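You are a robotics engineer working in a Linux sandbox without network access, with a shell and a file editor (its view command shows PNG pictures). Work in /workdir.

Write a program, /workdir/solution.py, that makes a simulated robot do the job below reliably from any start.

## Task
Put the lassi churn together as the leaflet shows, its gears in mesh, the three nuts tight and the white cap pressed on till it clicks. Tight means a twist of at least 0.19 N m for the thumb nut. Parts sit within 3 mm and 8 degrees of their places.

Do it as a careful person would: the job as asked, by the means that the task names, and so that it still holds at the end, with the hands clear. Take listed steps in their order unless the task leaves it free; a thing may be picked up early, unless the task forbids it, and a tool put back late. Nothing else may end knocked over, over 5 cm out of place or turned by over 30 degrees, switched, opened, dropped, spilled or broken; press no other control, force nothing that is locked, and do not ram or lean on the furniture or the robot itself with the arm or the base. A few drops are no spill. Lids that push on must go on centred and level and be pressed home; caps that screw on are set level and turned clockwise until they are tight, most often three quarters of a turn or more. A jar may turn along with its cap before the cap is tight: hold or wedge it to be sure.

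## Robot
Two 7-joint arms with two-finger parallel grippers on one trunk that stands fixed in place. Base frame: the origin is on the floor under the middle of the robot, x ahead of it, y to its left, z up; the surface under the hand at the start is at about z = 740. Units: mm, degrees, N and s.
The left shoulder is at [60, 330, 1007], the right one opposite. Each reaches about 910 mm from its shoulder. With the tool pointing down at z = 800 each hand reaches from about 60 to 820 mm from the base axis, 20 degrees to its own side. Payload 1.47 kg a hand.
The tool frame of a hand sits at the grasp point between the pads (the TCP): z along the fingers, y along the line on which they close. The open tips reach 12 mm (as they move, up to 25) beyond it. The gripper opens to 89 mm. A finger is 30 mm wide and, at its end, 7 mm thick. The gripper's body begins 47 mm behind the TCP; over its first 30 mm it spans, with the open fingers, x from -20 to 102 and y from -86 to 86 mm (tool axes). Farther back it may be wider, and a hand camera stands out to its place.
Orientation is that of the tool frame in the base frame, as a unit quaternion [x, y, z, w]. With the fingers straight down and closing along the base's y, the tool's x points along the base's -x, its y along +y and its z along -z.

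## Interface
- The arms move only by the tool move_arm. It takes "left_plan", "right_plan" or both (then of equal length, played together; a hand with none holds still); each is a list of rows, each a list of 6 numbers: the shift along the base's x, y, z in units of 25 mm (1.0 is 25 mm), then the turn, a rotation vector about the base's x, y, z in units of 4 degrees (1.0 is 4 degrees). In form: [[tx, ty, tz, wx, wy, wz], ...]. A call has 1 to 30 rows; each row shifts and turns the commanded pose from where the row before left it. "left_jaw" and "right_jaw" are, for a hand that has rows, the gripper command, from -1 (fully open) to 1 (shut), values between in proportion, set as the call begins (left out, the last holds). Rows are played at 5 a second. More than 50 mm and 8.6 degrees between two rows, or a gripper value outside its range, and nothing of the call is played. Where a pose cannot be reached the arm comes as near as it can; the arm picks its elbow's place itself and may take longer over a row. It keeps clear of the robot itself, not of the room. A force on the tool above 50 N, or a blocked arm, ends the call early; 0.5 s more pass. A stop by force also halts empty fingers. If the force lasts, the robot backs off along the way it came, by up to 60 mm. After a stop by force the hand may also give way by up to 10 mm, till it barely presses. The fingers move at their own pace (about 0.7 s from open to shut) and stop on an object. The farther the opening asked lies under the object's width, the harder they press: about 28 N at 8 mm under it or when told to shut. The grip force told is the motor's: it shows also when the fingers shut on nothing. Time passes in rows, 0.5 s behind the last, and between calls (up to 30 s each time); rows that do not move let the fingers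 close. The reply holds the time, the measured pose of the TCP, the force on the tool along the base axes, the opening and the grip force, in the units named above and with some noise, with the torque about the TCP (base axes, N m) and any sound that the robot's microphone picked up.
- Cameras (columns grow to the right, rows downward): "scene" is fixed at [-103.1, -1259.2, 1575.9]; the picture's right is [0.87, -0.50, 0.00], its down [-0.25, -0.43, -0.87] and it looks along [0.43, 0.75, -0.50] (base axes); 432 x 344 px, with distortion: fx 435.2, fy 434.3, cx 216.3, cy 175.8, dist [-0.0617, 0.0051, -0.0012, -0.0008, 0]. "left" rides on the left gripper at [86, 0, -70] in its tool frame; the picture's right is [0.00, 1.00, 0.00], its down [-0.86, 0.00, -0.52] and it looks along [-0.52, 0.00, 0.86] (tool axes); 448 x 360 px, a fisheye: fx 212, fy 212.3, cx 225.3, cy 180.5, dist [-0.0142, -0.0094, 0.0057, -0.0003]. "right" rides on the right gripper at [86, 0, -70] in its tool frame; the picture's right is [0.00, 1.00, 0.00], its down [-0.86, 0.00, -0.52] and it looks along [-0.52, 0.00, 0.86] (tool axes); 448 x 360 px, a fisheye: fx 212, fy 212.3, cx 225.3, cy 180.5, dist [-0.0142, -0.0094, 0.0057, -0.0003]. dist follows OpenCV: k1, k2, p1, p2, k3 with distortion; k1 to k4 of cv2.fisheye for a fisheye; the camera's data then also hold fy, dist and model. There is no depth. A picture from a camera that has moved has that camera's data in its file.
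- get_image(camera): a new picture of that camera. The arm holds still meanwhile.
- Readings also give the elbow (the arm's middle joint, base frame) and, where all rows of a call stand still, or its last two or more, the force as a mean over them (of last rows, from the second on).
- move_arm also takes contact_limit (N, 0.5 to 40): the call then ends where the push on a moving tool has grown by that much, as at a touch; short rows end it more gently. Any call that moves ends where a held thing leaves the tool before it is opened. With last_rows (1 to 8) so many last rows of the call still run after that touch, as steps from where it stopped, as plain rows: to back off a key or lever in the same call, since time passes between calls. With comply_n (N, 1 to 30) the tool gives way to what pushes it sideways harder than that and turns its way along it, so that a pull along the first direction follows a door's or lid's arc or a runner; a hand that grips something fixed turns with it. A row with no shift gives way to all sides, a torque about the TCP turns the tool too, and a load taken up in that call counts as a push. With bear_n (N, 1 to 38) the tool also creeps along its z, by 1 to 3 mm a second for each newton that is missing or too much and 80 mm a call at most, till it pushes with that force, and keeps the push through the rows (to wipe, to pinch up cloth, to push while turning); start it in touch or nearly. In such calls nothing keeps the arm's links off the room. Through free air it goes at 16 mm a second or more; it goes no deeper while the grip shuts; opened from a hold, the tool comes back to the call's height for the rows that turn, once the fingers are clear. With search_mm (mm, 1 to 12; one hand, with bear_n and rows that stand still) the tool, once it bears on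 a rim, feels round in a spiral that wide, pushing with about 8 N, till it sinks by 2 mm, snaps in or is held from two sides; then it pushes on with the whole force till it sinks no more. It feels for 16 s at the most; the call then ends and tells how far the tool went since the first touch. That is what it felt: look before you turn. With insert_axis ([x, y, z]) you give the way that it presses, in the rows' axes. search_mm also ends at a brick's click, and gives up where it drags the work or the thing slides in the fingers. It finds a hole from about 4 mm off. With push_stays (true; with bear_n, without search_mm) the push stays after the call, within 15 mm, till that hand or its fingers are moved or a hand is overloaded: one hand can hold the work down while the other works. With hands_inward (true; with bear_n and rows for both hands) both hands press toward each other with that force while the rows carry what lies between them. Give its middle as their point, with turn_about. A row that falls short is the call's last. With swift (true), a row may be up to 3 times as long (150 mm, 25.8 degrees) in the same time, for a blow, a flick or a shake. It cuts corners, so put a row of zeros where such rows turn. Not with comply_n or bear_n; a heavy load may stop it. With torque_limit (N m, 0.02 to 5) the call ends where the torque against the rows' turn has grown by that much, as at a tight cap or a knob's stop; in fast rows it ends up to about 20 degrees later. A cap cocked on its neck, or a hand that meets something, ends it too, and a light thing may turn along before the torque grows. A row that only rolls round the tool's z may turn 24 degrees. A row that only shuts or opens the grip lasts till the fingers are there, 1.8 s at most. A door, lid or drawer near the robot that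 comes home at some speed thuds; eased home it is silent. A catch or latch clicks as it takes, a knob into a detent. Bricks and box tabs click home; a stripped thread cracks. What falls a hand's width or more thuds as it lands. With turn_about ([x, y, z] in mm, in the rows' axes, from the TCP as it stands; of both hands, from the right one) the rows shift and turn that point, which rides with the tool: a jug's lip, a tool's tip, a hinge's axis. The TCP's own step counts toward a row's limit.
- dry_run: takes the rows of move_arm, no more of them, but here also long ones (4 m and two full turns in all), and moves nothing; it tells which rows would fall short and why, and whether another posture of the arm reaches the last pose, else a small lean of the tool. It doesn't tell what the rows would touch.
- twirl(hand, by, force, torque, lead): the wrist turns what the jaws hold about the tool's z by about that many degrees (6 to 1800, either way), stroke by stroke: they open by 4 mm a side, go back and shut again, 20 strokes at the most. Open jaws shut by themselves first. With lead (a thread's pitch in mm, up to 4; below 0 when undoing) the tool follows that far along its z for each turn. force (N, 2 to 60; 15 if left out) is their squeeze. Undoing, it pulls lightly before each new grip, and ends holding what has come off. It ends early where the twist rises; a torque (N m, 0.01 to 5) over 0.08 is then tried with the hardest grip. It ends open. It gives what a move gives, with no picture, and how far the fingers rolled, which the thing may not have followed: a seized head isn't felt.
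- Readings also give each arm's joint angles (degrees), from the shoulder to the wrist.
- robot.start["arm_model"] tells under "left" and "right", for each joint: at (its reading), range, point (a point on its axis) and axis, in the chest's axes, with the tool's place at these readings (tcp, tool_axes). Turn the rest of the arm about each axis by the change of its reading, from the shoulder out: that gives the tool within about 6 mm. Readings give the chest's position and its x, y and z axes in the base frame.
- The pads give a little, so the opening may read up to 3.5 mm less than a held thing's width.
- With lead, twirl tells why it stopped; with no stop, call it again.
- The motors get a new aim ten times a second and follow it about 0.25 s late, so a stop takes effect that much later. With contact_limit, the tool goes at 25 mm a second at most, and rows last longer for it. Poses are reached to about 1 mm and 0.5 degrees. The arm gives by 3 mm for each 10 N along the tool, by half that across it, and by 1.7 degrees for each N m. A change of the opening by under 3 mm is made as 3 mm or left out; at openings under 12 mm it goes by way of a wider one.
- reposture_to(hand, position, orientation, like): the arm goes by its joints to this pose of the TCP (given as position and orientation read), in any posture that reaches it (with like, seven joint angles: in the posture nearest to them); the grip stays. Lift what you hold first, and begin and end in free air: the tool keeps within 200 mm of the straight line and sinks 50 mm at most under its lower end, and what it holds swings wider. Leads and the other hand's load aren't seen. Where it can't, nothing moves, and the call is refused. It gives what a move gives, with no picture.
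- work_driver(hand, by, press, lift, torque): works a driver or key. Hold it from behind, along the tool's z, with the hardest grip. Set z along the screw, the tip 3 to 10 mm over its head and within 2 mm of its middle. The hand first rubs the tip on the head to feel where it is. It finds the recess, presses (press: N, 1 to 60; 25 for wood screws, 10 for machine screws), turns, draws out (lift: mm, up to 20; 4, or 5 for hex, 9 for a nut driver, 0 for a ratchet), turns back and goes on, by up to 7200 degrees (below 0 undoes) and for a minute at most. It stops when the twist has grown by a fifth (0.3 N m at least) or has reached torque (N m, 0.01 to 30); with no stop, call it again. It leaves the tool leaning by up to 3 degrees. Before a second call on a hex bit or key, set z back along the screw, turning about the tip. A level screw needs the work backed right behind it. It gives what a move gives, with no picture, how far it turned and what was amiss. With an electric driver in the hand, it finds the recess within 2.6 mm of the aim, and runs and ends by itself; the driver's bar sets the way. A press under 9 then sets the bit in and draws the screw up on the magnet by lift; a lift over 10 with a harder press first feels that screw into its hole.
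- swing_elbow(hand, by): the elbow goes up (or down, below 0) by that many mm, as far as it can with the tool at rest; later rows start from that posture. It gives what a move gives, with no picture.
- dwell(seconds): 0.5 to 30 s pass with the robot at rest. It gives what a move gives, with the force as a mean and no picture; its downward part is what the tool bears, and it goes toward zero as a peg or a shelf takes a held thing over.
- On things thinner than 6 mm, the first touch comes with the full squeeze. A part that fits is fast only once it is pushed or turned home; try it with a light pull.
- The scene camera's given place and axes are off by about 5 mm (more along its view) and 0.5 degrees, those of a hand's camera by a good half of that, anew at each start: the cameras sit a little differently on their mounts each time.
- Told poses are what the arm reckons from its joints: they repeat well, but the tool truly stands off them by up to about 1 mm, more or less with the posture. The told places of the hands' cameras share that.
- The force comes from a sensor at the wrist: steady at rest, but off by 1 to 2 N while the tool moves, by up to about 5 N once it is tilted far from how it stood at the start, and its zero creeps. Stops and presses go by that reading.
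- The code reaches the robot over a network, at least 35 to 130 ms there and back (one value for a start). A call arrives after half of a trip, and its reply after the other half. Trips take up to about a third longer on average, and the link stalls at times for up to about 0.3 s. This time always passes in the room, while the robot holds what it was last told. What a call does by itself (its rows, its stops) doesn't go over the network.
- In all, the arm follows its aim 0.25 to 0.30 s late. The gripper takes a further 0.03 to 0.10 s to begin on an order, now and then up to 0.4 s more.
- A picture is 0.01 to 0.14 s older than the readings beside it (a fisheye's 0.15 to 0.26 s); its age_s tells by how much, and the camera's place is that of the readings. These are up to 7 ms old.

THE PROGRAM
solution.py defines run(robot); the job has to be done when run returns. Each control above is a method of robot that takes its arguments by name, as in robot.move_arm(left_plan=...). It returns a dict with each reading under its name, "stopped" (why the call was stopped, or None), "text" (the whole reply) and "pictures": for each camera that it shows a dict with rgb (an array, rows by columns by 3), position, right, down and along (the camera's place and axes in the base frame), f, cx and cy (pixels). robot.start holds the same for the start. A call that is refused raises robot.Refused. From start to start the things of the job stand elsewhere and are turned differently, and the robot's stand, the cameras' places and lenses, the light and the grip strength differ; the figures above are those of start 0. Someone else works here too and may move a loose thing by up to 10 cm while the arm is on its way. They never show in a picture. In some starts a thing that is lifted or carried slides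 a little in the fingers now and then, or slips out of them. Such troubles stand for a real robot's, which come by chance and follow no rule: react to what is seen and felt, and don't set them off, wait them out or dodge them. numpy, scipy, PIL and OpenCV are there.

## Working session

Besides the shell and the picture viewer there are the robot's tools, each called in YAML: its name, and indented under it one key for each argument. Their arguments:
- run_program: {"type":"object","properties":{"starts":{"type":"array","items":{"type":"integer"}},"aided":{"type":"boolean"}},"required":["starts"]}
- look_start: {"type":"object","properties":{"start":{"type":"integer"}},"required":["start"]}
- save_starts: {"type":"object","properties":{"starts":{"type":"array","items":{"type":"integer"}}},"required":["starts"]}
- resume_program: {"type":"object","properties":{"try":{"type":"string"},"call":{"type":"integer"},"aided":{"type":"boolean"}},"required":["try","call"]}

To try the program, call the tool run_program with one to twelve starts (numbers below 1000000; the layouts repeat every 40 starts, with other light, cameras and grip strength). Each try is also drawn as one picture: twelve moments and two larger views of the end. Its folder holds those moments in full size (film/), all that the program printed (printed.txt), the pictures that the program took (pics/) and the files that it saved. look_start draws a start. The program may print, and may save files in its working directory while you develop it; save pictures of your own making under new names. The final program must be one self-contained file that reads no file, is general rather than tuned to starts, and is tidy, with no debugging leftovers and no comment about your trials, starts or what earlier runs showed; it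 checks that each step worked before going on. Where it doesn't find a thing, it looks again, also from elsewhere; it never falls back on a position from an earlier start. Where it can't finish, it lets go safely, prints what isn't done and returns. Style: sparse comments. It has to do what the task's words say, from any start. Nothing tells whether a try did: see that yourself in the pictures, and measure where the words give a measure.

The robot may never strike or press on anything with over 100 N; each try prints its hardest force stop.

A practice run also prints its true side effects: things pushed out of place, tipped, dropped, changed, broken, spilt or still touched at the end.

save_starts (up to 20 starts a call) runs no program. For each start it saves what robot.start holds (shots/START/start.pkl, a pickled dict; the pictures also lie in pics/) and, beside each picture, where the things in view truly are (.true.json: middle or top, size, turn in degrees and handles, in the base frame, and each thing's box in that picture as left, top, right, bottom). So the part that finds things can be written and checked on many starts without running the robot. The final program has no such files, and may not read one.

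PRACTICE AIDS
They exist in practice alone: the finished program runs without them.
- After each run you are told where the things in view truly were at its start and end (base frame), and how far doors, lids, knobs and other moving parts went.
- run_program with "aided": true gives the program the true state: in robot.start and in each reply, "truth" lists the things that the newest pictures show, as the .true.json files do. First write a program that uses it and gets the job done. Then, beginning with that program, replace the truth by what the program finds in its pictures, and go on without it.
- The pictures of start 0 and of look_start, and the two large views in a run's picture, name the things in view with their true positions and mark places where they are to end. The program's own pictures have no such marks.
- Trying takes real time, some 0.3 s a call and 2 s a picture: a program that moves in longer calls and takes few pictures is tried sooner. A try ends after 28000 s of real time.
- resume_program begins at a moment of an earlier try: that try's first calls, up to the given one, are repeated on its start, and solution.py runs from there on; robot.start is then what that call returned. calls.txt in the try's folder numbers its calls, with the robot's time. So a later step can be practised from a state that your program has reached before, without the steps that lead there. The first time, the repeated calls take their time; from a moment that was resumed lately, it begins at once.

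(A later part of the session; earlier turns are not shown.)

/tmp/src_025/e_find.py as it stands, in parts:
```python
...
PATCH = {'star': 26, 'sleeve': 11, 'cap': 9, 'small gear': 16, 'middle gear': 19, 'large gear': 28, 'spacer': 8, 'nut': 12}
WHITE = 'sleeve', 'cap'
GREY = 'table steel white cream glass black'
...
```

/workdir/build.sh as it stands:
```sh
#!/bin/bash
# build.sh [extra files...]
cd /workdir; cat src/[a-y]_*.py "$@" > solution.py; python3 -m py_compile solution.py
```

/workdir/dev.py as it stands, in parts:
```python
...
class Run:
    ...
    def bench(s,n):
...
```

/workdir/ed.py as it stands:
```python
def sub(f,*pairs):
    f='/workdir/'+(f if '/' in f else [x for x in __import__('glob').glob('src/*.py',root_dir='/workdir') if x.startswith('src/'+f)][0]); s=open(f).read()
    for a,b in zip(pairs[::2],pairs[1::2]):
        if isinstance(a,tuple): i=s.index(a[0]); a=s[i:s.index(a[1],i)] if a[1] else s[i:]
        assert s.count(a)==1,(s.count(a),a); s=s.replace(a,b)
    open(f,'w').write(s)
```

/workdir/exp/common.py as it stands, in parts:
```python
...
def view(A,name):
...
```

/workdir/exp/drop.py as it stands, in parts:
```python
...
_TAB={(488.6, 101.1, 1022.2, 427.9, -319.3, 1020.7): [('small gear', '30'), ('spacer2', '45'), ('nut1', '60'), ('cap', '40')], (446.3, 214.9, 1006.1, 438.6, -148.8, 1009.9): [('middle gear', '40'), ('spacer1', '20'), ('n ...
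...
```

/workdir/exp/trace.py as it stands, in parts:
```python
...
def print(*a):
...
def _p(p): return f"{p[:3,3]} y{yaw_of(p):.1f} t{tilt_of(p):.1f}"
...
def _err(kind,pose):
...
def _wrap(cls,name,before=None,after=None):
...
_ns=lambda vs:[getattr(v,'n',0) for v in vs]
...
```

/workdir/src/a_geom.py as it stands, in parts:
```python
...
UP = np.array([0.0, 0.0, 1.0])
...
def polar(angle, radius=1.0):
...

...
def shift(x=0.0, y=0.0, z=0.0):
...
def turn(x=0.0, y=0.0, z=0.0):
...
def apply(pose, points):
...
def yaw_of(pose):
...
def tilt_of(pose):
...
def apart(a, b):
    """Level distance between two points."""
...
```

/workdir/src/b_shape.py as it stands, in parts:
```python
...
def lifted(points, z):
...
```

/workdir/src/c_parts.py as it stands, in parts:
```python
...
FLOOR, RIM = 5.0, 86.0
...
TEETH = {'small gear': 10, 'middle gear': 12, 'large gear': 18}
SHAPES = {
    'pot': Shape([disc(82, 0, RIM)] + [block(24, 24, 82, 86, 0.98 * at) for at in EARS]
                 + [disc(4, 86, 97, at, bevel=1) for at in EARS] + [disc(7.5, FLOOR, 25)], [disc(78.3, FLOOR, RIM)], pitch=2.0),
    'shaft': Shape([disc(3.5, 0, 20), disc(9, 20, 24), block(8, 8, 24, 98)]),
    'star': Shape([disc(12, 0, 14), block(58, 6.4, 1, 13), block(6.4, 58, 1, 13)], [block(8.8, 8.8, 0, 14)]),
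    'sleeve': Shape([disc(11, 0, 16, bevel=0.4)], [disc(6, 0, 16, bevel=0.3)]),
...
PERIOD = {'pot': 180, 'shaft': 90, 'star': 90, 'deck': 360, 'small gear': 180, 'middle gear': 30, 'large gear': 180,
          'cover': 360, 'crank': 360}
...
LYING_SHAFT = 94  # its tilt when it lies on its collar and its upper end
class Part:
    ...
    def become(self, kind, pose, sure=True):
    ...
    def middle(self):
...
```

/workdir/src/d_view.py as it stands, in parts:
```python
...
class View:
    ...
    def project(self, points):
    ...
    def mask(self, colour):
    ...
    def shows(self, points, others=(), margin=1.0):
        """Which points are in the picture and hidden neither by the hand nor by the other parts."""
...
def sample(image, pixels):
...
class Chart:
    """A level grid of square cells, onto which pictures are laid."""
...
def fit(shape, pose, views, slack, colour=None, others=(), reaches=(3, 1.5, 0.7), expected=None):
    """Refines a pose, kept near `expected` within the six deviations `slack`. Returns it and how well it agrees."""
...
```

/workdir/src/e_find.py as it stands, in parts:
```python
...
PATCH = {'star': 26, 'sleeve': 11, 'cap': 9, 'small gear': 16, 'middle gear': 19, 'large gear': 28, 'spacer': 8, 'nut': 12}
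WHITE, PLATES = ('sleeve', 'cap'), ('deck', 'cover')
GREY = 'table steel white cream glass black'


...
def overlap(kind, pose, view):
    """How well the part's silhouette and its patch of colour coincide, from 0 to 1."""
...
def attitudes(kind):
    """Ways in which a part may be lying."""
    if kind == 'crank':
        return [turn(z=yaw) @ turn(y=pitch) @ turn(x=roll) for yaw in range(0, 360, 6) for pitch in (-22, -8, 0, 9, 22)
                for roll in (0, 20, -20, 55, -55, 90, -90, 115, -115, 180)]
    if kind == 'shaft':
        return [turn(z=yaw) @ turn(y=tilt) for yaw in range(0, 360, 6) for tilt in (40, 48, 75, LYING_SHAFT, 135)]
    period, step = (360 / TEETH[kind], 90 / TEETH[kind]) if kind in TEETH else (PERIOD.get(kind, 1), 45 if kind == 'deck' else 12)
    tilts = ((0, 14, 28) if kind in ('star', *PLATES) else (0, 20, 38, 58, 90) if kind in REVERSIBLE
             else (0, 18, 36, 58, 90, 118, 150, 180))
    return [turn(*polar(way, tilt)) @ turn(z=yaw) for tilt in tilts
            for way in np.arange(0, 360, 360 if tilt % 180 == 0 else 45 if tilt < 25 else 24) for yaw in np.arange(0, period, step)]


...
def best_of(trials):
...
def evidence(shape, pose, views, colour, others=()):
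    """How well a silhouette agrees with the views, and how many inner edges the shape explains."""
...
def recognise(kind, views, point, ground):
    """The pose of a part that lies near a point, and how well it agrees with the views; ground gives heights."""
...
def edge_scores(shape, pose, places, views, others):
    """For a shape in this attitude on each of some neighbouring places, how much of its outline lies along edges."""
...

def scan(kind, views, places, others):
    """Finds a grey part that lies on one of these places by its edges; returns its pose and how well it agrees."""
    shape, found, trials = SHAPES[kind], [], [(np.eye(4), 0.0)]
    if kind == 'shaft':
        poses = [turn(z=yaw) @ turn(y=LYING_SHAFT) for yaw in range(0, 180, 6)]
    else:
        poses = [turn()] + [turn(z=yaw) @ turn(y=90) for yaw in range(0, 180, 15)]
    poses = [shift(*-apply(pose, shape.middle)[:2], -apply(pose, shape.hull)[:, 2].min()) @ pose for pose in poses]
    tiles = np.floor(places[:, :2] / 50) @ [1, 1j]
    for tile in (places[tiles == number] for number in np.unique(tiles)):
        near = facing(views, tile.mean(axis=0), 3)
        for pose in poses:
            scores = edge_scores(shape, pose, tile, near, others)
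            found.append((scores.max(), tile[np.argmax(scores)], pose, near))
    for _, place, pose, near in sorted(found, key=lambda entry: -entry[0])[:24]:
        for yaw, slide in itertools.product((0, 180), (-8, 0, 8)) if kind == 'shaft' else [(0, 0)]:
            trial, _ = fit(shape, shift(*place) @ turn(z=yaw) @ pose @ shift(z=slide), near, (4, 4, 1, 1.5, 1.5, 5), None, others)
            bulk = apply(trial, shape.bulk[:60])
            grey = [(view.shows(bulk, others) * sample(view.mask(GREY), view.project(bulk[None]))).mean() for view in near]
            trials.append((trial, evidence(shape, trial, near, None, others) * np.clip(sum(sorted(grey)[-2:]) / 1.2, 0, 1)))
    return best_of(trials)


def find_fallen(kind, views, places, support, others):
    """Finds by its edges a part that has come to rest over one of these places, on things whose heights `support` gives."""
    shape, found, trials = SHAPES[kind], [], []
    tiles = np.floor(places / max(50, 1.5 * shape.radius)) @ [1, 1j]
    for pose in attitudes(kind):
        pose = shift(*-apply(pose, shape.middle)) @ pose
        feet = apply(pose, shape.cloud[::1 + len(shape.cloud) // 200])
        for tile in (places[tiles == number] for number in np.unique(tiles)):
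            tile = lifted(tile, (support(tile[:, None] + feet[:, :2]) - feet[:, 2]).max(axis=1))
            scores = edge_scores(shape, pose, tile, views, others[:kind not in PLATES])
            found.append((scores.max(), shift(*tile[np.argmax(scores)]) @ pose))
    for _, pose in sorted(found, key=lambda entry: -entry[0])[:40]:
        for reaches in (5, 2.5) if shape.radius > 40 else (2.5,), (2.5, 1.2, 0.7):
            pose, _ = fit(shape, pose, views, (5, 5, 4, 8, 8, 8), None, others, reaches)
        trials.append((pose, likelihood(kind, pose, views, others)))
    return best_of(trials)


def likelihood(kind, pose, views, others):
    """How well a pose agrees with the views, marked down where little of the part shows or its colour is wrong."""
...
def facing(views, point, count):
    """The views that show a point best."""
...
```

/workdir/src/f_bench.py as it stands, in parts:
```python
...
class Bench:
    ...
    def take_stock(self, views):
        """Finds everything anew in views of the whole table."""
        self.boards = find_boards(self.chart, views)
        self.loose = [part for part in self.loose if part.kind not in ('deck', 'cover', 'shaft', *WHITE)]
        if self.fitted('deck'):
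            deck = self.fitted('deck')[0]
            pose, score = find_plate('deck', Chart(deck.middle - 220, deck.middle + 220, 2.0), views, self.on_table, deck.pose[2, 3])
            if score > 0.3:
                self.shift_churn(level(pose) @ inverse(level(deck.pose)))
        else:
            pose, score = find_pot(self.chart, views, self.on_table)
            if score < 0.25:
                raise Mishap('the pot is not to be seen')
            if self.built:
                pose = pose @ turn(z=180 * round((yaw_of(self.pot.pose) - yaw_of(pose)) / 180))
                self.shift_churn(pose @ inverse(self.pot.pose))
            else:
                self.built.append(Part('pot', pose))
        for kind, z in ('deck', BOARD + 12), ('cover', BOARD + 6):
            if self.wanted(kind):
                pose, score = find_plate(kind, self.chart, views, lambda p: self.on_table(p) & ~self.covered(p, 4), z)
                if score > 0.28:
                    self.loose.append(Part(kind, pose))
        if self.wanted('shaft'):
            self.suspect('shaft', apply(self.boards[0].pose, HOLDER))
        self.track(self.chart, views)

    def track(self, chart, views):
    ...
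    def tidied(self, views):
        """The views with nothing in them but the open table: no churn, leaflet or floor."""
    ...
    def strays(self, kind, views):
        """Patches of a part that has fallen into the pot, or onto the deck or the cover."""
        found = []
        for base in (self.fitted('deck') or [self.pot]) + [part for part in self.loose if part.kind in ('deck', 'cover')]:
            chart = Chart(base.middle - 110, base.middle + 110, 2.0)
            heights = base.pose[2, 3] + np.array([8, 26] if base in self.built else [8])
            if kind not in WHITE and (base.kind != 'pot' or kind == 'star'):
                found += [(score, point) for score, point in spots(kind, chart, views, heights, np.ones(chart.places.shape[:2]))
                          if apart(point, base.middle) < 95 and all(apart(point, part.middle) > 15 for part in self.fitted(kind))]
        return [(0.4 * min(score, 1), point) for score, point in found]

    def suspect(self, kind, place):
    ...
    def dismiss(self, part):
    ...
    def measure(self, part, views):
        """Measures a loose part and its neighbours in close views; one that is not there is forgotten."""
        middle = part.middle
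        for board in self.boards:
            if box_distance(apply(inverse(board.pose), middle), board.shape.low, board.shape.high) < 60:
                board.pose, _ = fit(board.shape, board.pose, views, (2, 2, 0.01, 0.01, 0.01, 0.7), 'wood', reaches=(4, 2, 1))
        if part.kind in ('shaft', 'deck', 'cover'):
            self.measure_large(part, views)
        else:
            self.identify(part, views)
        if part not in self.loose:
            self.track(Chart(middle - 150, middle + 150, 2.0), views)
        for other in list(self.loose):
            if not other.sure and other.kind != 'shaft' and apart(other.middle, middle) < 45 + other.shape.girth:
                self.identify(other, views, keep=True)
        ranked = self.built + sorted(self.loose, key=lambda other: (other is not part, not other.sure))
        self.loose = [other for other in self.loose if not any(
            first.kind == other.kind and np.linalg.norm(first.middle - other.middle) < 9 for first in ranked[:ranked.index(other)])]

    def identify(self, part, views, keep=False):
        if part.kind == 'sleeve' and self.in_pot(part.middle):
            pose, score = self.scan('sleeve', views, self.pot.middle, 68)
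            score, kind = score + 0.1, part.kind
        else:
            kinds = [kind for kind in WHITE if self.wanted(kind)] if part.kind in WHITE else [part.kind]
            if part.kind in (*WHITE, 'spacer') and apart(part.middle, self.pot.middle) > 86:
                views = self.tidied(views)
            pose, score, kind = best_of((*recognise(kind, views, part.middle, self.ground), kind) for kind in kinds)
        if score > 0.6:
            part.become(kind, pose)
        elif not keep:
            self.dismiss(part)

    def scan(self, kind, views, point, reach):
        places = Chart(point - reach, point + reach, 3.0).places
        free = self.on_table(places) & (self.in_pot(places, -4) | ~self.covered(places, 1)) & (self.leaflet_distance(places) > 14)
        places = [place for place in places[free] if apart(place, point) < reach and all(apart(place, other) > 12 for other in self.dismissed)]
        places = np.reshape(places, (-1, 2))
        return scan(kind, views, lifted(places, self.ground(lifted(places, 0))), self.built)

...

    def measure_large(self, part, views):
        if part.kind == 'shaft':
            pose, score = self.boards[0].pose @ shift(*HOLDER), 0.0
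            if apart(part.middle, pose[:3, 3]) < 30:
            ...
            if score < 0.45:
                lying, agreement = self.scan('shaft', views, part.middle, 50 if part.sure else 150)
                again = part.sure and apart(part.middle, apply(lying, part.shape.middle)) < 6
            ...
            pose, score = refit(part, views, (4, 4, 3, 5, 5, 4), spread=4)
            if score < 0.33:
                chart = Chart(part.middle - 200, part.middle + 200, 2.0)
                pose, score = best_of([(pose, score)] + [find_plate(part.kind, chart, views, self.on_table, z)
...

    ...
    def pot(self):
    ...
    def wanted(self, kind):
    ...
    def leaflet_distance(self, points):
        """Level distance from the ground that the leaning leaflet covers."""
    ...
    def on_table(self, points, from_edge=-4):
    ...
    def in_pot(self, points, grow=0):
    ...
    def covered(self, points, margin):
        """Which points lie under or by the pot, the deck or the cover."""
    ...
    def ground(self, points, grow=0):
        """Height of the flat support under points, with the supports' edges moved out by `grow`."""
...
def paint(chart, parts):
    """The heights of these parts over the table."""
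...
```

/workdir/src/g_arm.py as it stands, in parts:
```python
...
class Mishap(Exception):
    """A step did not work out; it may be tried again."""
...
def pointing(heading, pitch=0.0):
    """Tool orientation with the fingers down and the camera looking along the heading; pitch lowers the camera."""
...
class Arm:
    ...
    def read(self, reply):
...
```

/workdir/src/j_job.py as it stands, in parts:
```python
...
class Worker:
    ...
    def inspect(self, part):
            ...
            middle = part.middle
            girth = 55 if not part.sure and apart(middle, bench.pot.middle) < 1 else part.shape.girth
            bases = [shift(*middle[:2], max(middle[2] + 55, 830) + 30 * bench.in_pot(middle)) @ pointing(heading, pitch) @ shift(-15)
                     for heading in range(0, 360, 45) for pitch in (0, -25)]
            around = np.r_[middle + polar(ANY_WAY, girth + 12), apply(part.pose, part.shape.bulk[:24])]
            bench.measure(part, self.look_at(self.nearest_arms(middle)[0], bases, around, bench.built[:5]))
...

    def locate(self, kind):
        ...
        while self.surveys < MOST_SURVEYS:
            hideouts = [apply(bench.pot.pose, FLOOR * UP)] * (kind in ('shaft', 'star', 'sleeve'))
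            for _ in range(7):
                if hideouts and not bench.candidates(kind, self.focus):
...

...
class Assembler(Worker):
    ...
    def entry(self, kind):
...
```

View /workdir/v/a.jpg

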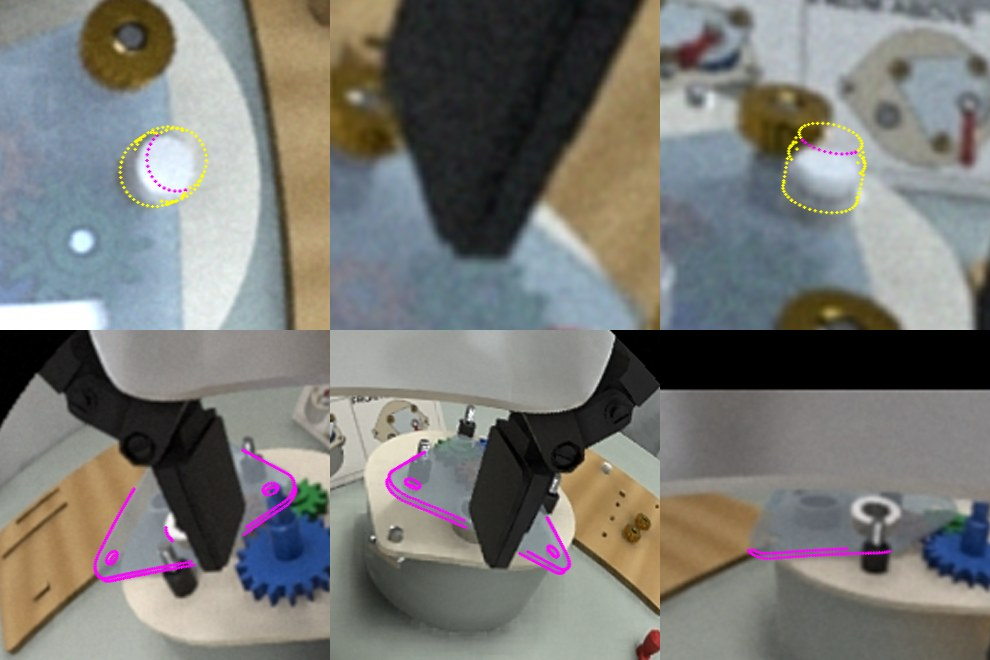

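```bash
cd /workdir; python - <<'E'
from ed import sub
sub('e_',"WHITE, PLATES = ('sleeve', 'cap'), ('deck', 'cover')\n","WHITE, PLATES = ('sleeve', 'cap'), ('deck', 'cover')\nFAINT = 'shaft', 'star', *WHITE, *PLATES  # their colours do not stand out in the pot or on the deck\n")
sub('f_','''        if part.kind in ('shaft', 'deck', 'cover'):
            self.measure_large(part, views)
''','''        if part.kind in FAINT and apart(middle, self.pot.middle) < (80 if part.sure else 1):
            self.seek_fallen(part, views)
        elif part.kind in ('shaft', *PLATES):
            self.measure_large(part, views)
''',
('''        if part.kind == 'sleeve' and self.in_pot(part.middle):''','''        if score > 0.6:'''),
'''        kinds = [kind for kind in WHITE if self.wanted(kind)] if part.kind in WHITE else [part.kind]
        if part.kind in (*WHITE, 'spacer') and apart(part.middle, self.pot.middle) > 86:
            views = self.tidied(views)
        pose, score, kind = best_of((*recognise(kind, views, part.middle, self.ground), kind) for kind in kinds)
''',
('''    def scan(self, kind''','''    def measure_large('''),
'''    def seek_fallen(self, part, views):
        large = part.kind in PLATES
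        reach = 15 if part.sure else 76 + part.shape.girth * large
        places = Chart(part.middle - reach, part.middle + reach, 6.0 if large else 3.0).places
        places = places[np.linalg.norm(places - part.middle[:2], axis=2) < reach]
        heights = cv2.erode(paint(self.fine_chart, self.boards + self.built), np.ones((3, 3)))
        pose, score = find_fallen(part.kind, views, places, functools.partial(self.fine_chart.at, heights), self.built)
        if score > 0.37:
            part.become(part.kind, pose)
        else:
            self.dismiss(part)

    def scan(self, views, point, reach):
        places = Chart(point - reach, point + reach, 3.0).places
        free = self.on_table(places) & (self.in_pot(places, -4) | ~self.covered(places, 1)) & (self.leaflet_distance(places) > 14)
        places = [place for place in places[free] if apart(place, point) < reach and all(apart(place, other) > 12 for other in self.dismissed)]
        places = np.reshape(places, (-1, 2))
        return find_lying_shaft(views, lifted(places, self.ground(lifted(places, 0))), self.built)

    def seek_shaft(self, views):
        pose, score = self.scan(views, (self.boards[0].middle + self.pot.middle) / 2, 380)
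        if score > 0.42:
            self.loose.append(Part('shaft', pose))

''',
"self.scan('shaft', views, part.middle,","self.scan(views, part.middle,",
'''            if score < 0.33:
''','''            if score < 0.36:
''',
'''        if score > 0.28:
            part.become(part.kind, pose)
        else:
            self.dismiss(part)

    def measure_churn''','''        if score > (0.36 if part.kind in PLATES else 0.28):
            part.become(part.kind, pose)
        else:
            self.dismiss(part)

    def measure_churn''',
"if part.kind not in ('deck', 'cover', 'shaft', *WHITE)]","if part.kind not in ('shaft', *PLATES, *WHITE)]",
"if part.kind in ('deck', 'cover')]:","if part.kind in PLATES]:")
sub('e_',('''def scan(kind''','''def find_fallen('''),
'''def tiled(places, size):
    tiles = np.floor(places[:, :2] / size) @ [1, 1j]
    return [places[tiles == number] for number in np.unique(tiles)]


def find_lying_shaft(views, places, others):
    """Finds the shaft on one of these places by its edges; returns its pose and how well it agrees."""
    shape, found, trials = SHAPES['shaft'], [], [(np.eye(4), 0.0)]
    poses = [turn(z=yaw) @ turn(y=LYING_SHAFT) for yaw in range(0, 180, 6)]
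    poses = [shift(*-apply(pose, shape.middle)[:2], -apply(pose, shape.hull)[:, 2].min()) @ pose for pose in poses]
    for tile in tiled(places, 50):
        near = facing(views, tile.mean(axis=0), 3)
        for pose in poses:
            scores = edge_scores(shape, pose, tile, near, others)
            found.append((scores.max(), tile[np.argmax(scores)], pose, near))
    for _, place, pose, near in sorted(found, key=lambda entry: -entry[0])[:24]:
        for yaw, slide in itertools.product((0, 180), (-8, 0, 8)):
            trial, _ = fit(shape, shift(*place) @ turn(z=yaw) @ pose @ shift(z=slide), near, (4, 4, 1, 1.5, 1.5, 5), None, others)
            bulk = apply(trial, shape.bulk[:60])
            grey = [(view.shows(bulk, others) * sample(view.mask(GREY), view.project(bulk[None]))).mean() for view in near]
            trials.append((trial, evidence(shape, trial, near, None, others) * np.clip(sum(sorted(grey)[-2:]) / 1.2, 0, 1)))
    return best_of(trials)


''',
'''    tiles = np.floor(places / max(50, 1.5 * shape.radius)) @ [1, 1j]
''','',
"for tile in (places[tiles == number] for number in np.unique(tiles)):\n            tile = lifted","for tile in tiled(places, max(50, 1.5 * shape.radius)):\n            tile = lifted")
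sub('j_','''            girth = 55 if not part.sure and apart(middle, bench.pot.middle) < 1 else part.shape.girth
            bases = [shift(*middle[:2], max(middle[2] + 55, 830) + 30 * bench.in_pot(middle)) @ pointing(heading, pitch) @ shift(-15)
                     for heading in range(0, 360, 45) for pitch in (0, -25)]
''','''            girth = max(part.shape.girth, 55 * (not part.sure and apart(middle, bench.pot.middle) < 1))
            height = max(middle[2] + 55, 830) + 30 * bench.in_pot(middle) + 50 * (part.kind in PLATES and not part.sure)
            bases = [shift(*middle[:2], height) @ pointing(heading, pitch) @ shift(-15)
                     for heading in range(0, 360, 45) for pitch in (0, -25)]
''',
'''            hideouts = [apply(bench.pot.pose, FLOOR * UP)] * (kind in ('shaft', 'star', 'sleeve'))
''','''            hideouts = [np.r_[bench.pot.middle[:2], bench.ground(bench.pot.middle)]] * (kind in FAINT and self.surveys > 1)
''')
E
cat exp/trace.py | sed -n 22,90p | cut -c1-220; cat mkdrop.py
cat > t_tumble.py <<'E'
from dev import *
POS=(('32:16','cap',(1102,1105)),('32:22','star',(209,212)),('32:30','shaft',(70,73)),('32:28','cover',(730,733)),('32:39','sleeve',(149,153)),('32:39','cover',(670,673)),('32:34','deck',(239,242)))
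for s,kind,ns in POS[int(sys.argv[1])::2]:
    R=Run(s); b=R.bench(ns[0]); V=R[list(ns)]; b.loose=[p for p in b.loose if p.kind!=kind]
    b.suspect(kind,np.r_[b.pot.middle[:2],b.ground(b.pot.middle)]); part=b.loose[-1]
    for k in range(2):
        t=time.time(); b.measure(part,V); p=part.pose
        print(s,kind,part in b.loose,part.middle,f'y{yaw_of(p):.0f} t{tilt_of(p):.0f} L{likelihood(kind,p,V,b.built):.2f} {time.time()-t:.0f}s',[round(float(overlap(kind,p,v)),2) for v in V if kind in PATCH],flush=True)
E
export OMP_NUM_THREADS=1 OPENBLAS_NUM_THREADS=1; timeout 560 python t_tumble.py 0 > v/pos.txt 2>&1 & timeout 560 python t_tumble.py 1 > v/neg.txt 2>&1; wait; cat v/pos.txt v/neg.txt
```

```text
class _Robot:
    def __init__(s,r): s.r=r; s.start=r.start; s.Refused=r.Refused
    def __getattr__(s,name):
        def call(**k):
            try: o=getattr(s.r,name)(**k)
            except s.Refused as e: _log('REFUSED',name,e); raise
            _S['o']=o if 'time_s' in o and name!='get_image' else _S.get('o'); _S['n']+=1; _S['t']=o.get('time_s',_S['t'])
            if name=='get_image' and 'truth' in o: _S['truth']=o['truth']
            x=' | '.join(l for l in o['text'].split('\n') if l.strip() and not l.startswith(('left_','right_','chest','time_s','left joints','right joints','stops so far')))
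            x=x.replace('the force on the tool changed by as much as was asked','touch').replace("; the commanded pose now lies on the row's line, as far along as the tool got",'').replace('; the commanded pose is now th
            if x and name!='get_image' and not x.endswith('hand): touch') or 'heard' in x: _log('  >',name,{a:b for a,b in k.items() if not a.endswith('plan') and name!='reposture_to'},x[:300])
            return o
        return call
def _wrap(cls,name,before=None,after=None):
    g=globals() if cls is None else None; f=g[name] if g else getattr(cls,name)
    def w(*a,**k):
        if before and (x:=before(*a,**k)): _log(name,x)
        _S['depth']+=1
        try: r=f(*a,**k)
        finally: _S['depth']-=1
        if after: _log(name,'=>',after(r,*a,**k))
        return r
    if g: g[name]=w
    else: setattr(cls,name,w)
_read=Arm.read
def _read2(s,r):
    s.force=np.array(r[s.side+'_contact_force']); return _read(s,r)
Arm.read=_read2
_look=Arm.look
def _look2(s):
    v=_look(s); v.n=_S['n']; _S['views'].append((v.n,s.side,v.hand,v.opening,v.held and (v.held.kind,v.held.pose))); return v
Arm.look=_look2
_ns=lambda vs:[getattr(v,'n',0) for v in vs]
_F=[]
def _fit(kind,pose,views): _F.append((_S['n'],kind,pose,_ns(views),bool(views) and np.allclose(views[0].hand,np.eye(4)))); return ''
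def _save():
    j=_S['job']; pickle.dump(dict(views=_S['views'],fits=_F,cams={a.side:(a.camera.mount,a.camera.cast) for a in j.arms},states=_S.get('states')),open('dbg.pkl','wb'))
def _state(s,kind):
    b=s.bench; pk=lambda L:[(p.kind,p.pose,p.sure) for p in L]
    _S.setdefault('states',[]).append(dict(n=_S['n'],kind=kind,loose=pk(b.loose),built=pk(b.built),boards=pk(b.boards),front=b.front,leaflet=b.leaflet,clutter=np.packbits(b.clutter),aims=[a.aim for a in s.arms])); _save(
_wrap(Assembler,'see_through',lambda s,k:'======== '+_state(s,k))
_wrap(Assembler,'slide_pot',lambda s,*a:(s.strain(s.bench.pot.pose),a),lambda r,s,*a:_p(s.bench.pot.pose))
_wrap(Assembler,'fish_out',lambda s,p:p.kind,lambda r,s,p:[p.kind for p in s.bench.built])
_wrap(None,'scan',None,lambda r,k,v,*a:f"{k} {_ns(v)[:2]} {_p(r[0])} s{r[1]:.2f}{_err(k,r[0])}{_fit(k,r[0],v[:2])}")
_wrap(Worker,'survey',lambda s:'',lambda r,s:[(p.kind,p.middle[:2].round().tolist()) for p in s.bench.loose])
_wrap(Worker,'begin',lambda s:_S.update(job=s),lambda r,s:[(p.kind,p.middle[:2].round().tolist()) for p in s.bench.built+s.bench.loose])
_wrap(Worker,'locate',None,lambda r,s,k:_state(s,k))
_wrap(Worker,'take',lambda s,a,p,g:f"{a.side} {p.kind} {_h(p.pose@g.approach)} skew {between(p.pose@g.hold,p.pose@g.approach)[5]:.0f} hold {_h(g.hold)} w{g.width} o{g.opening}",lambda r,s,a,p,g:f"w{a.opening} F{a.force} 
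_wrap(Worker,'set_down',lambda s,a,g:_p(g)+' tool '+_h(g@a.grip.hold))
_wrap(Worker,'lower',None,lambda r,s,a,*x,**k:f"{r:.1f} at {_h(a.pose)} F{a.force}")
_wrap(Assembler,'insert',lambda s,a,seat:f"{_p(seat)} mouth {s.mouth(a.held.kind)[:2]} off {(a.pose-a.aim)[:3,3]}",lambda r,*a:r)
_wrap(Assembler,'prove_tight',None,lambda r,s,a,w,t:f"{r} {t:.3f} {_h(a.pose)}")
_wrap(Assembler,'measure_held',lambda s,a,v:_S.update(hp=a.held.pose) or '',lambda r,s,a,v:f"d{between(_S['hp'],a.held.pose)}"+_err(a.held.kind,v[-1].hand@a.held.pose)+_fit(a.held.kind,v[-1].hand@a.held.pose,v[-1:]))
_wrap(None,'find_plate',None,lambda r,k,c,v,*a:f"{k} {_p(r[0])} s{r[1]:.2f}")
_wrap(Assembler,'confirm',lambda s,a,p:'')
_roll=Arm.roll
def _roll2(a,angle,**k):
    r=_roll(a,angle,**k)
    if angle>0: _log(f"roll {angle:.0f} {_h(a.pose)} F{a.force} w{a.opening}")
    return r
Arm.roll=_roll2
_wrap(None,'recognise',None,lambda r,k,v,*a:f"{k} {_ns(v)} {_p(r[0])} s{r[1]:.2f}{_err(k,r[0])}{_fit(k,r[0],v)}")
def _rf(r,p,v,*a,**k):
    held=np.allclose(v[0].hand,np.eye(4)); w=_S['views'][-1][2]@r[0] if held else r[0]
    return f"{'HELD '*held}{p.kind} {_ns(v)} d{between(p.pose,r[0])} s{r[1]:.2f}"+(f" ov{max(overlap(p.kind,r[0],x) for x in v):.2f}" if p.kind in PATCH and not held else '')+_err(p.kind,w)+_fit(p.kind,r[0],v)
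_wrap(None,'refit',None,_rf)
_untraced=run
def run(robot):
    try: _untraced(_Robot(robot))
# mkdrop.py NSTEPS start:kind@where[,kind@where] ...  -> exp/drop.py (dev only: lets go of parts on purpose to make test states)
import sys,pickle
tab={}
for a in sys.argv[2:]:
    s,_,w=a.partition(':'); st=pickle.load(open(f'shots/{s}/start.pkl','rb'))
    tab[tuple(st['left_position']+st['right_position'])]=[tuple(x.replace('_',' ').split('@')) for x in w.split(',') if x]
open('exp/drop.py','w').write(f'''

STEPS=STEPS[:{sys.argv[1]}]
_TAB={tab!r}
_pick=Worker.pick_up
def _pick2(s,arm,part,grip):
    _pick(s,arm,part,grip)
    key=np.r_[s.robot.start['left_position'],s.robot.start['right_position']]; k=min(_TAB,key=lambda k:np.linalg.norm(key-k)); todo=_TAB[k]
    name=part.kind+(str(len(s.bench.fitted(part.kind))+1) if part.kind in COUNT else '')
    if np.linalg.norm(key-k)>3 or not todo or todo[0][0]!=name: return
    where=todo.pop(0)[1]; c=s.bench.pot.middle; o=apply(arm.origin,part.shape.middle); d=apart(o,c)
    xy=c+(o-c)*min(float(where)/d,1); low=apply(arm.aim@arm.held.pose,part.shape.hull)[:,2].min()
    z=max(apply(p.pose,p.shape.hull)[:,2].max() for p in s.bench.built)+18
    s.travel(arm,shift(*(xy-o)[:2],z-low)@arm.aim); _log('LET GO ON PURPOSE',name,where)
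    arm.set_fingers(arm.opening+12); arm.set_fingers(0); s.check_hold(arm)
Worker.pick_up=_pick2
''')
32:16 cap True [566.92 -27.67 857.98] y1 t4 L0.49 6s [0.52, 0.6]
32:16 cap True [566.97 -27.59 857.8 ] y1 t3 L0.49 2s [0.51, 0.6]
32:30 shaft True [570.07 -30.39 785.35] y-36 t40 L0.56 29s []
32:30 shaft True [569.7  -30.74 785.58] y-53 t40 L0.49 6s []
32:39 sleeve True [537.46  27.81 751.88] y1 t2 L0.42 6s [0.01, 0.3]
32:39 sleeve True [537.45  27.79 751.92] y1 t2 L0.42 2s [0.01, 0.3]
32:34 deck True [653.78 181.17 807.07] y-88 t23 L0.52 67s []
32:34 deck True [653.77 181.16 807.09] y-88 t23 L0.52 0s []
32:22 star True [557.02  58.33 749.28] y5 t9 L0.68 28s [0.56, 0.54]
32:22 star True [557.03  58.34 749.22] y5 t9 L0.68 8s [0.55, 0.53]
32:28 cover False [613.56 -39.48 838.  ] y0 t0 L0.09 106s []
32:28 cover False [613.56 -39.48 838.  ] y0 t0 L0.09 113s []
32:39 cover True [558.66  83.87 862.37] y-11 t12 L0.44 106s []
32:39 cover True [558.67  83.86 862.38] y-11 t12 L0.44 12s []
```

```bash
cd /workdir; python - <<'E'
from ed import sub
sub('e_',('''    period, step = (360 / TEETH[kind], 90''','''    return [turn(*polar(way, tilt))'''),
'''    period = 360 / TEETH[kind] if kind in TEETH else PERIOD.get(kind, 1)
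    step = period / 4 if kind in TEETH else {'deck': 45, 'cover': 6}.get(kind, 12)
    tilts = {'star': (0, 14, 28), 'deck': (0, 14, 28), 'cover': (0, 13), 'sleeve': (0, 20, 38, 58, 90),
             'spacer': (0, 20, 38, 58, 90)}.get(kind, (0, 18, 36, 58, 90, 118, 150, 180))
''')
sub('f_','''        large = part.kind in PLATES
        reach = 15 if part.sure else 76 + part.shape.girth * large
        places = Chart(part.middle - reach, part.middle + reach, 6.0 if large else 3.0).places
''','''        reach, pitch = (15, 3.0) if part.sure else (180, 6.0) if part.kind == 'deck' else (82, 3.0)
        places = Chart(part.middle - reach, part.middle + reach, pitch).places
''')
s=open('exp/trace.py').read()
s=s.replace("""_wrap(None,'scan',None,lambda r,k,v,*a:f"{k} {_ns(v)[:2]}""","""_wrap(None,'find_lying_shaft',None,lambda r,v,*a:f"{_ns(v)[:2]} {_p(r[0])} s{r[1]:.2f}{_err('shaft',r[0])}")
_wrap(None,'find_fallen',None,lambda r,k,v,*a:f"{k} {_ns(v)[:2]}""")
open('exp/trace.py','w').write(s)
s=open('mkdrop.py').read()
s=s.replace("Worker.pick_up=_pick2\n","""Worker.pick_up=_pick2
_see=Assembler.see_through
def _see2(s,kind):
    _see(s,kind)
    key=np.r_[s.robot.start['left_position'],s.robot.start['right_position']]
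    if not _TAB[min(_TAB,key=lambda k:np.linalg.norm(key-k))]: raise Mishap('harness done')
Assembler.see_through=_see2
""")
open('mkdrop.py','w').write(s)
E
sed -n '/^def attitudes/,/^def reversed/p' src/e_find.py; ls shots | tr '\n' ' '; cat exp/watch.py; export OMP_NUM_THREADS=1 OPENBLAS_NUM_THREADS=1; sed -i 's/^for s,kind,ns in POS.*/for s,kind,ns in [c for c in POS if c[1]=="cover"][int(sys.argv[1])::2]:/' t_tumble.py;  timeout 560 python t_tumble.py 0 > v/pos.txt 2>&1 & timeout 560 python t_tumble.py 1 > v/neg.txt 2>&1; wait; cat v/pos.txt v/neg.txt
python mkdrop.py 17 28:deck@150,cover@50 39:sleeve@35,cover@20 16:cap@40 34:deck@150 22:star2@45 30:shaft@10 31:star1@30 19:shaft@40,sleeve@50,deck@100 && ./build.sh exp/trace.py exp/drop.py exp/watch.py; python lint.py
```

```text
def attitudes(kind):
    """Ways in which a part may be lying."""
    if kind == 'crank':
        return [turn(z=yaw) @ turn(y=pitch) @ turn(x=roll) for yaw in range(0, 360, 6) for pitch in (-22, -8, 0, 9, 22)
                for roll in (0, 20, -20, 55, -55, 90, -90, 115, -115, 180)]
    if kind == 'shaft':
        return [turn(z=yaw) @ turn(y=tilt) for yaw in range(0, 360, 6) for tilt in (40, 48, 75, LYING_SHAFT, 135)]
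    period = 360 / TEETH[kind] if kind in TEETH else PERIOD.get(kind, 1)
    step = period / 4 if kind in TEETH else {'deck': 45, 'cover': 6}.get(kind, 12)
    tilts = {'star': (0, 14, 28), 'deck': (0, 14, 28), 'cover': (0, 13), 'sleeve': (0, 20, 38, 58, 90),
             'spacer': (0, 20, 38, 58, 90)}.get(kind, (0, 18, 36, 58, 90, 118, 150, 180))
    return [turn(*polar(way, tilt)) @ turn(z=yaw) for tilt in tilts
            for way in np.arange(0, 360, 360 if tilt % 180 == 0 else 45 if tilt < 25 else 24) for yaw in np.arange(0, period, step)]


def reversed_pose(kind, pose):
0 1 10 11 12 13 14 15 16 17 18 19 2 20 21 22 23 24 25 26 27 28 29 3 30 31 32 33 34 35 36 37 38 39 4 5 6 7 8 9 

_plain_run=run
class _TooLong(BaseException): pass
def run(robot):
    import threading,ctypes
    me=threading.get_ident()
    dog=threading.Timer(globals().get('LIMIT',7200),lambda:ctypes.pythonapi.PyThreadState_SetAsyncExc(ctypes.c_ulong(me),ctypes.py_object(_TooLong))); dog.daemon=True; dog.start()
    try: _plain_run(robot)
    except _TooLong: print('WATCHDOG')
    finally: dog.cancel()
32:28 cover True [583.85  -3.94 855.  ] y-93 t13 L0.51 58s []
32:28 cover True [583.85  -3.94 855.  ] y-93 t13 L0.51 15s []
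32:39 cover True [558.66  83.87 862.37] y-11 t12 L0.44 70s []
32:39 cover True [558.66  83.86 862.37] y-11 t12 L0.44 10s []
default never used _wrap before
unused arg let_go self
unused arg measure_held self
unused arg prove_tight self
unused attr daemon 2496
597 2500
```

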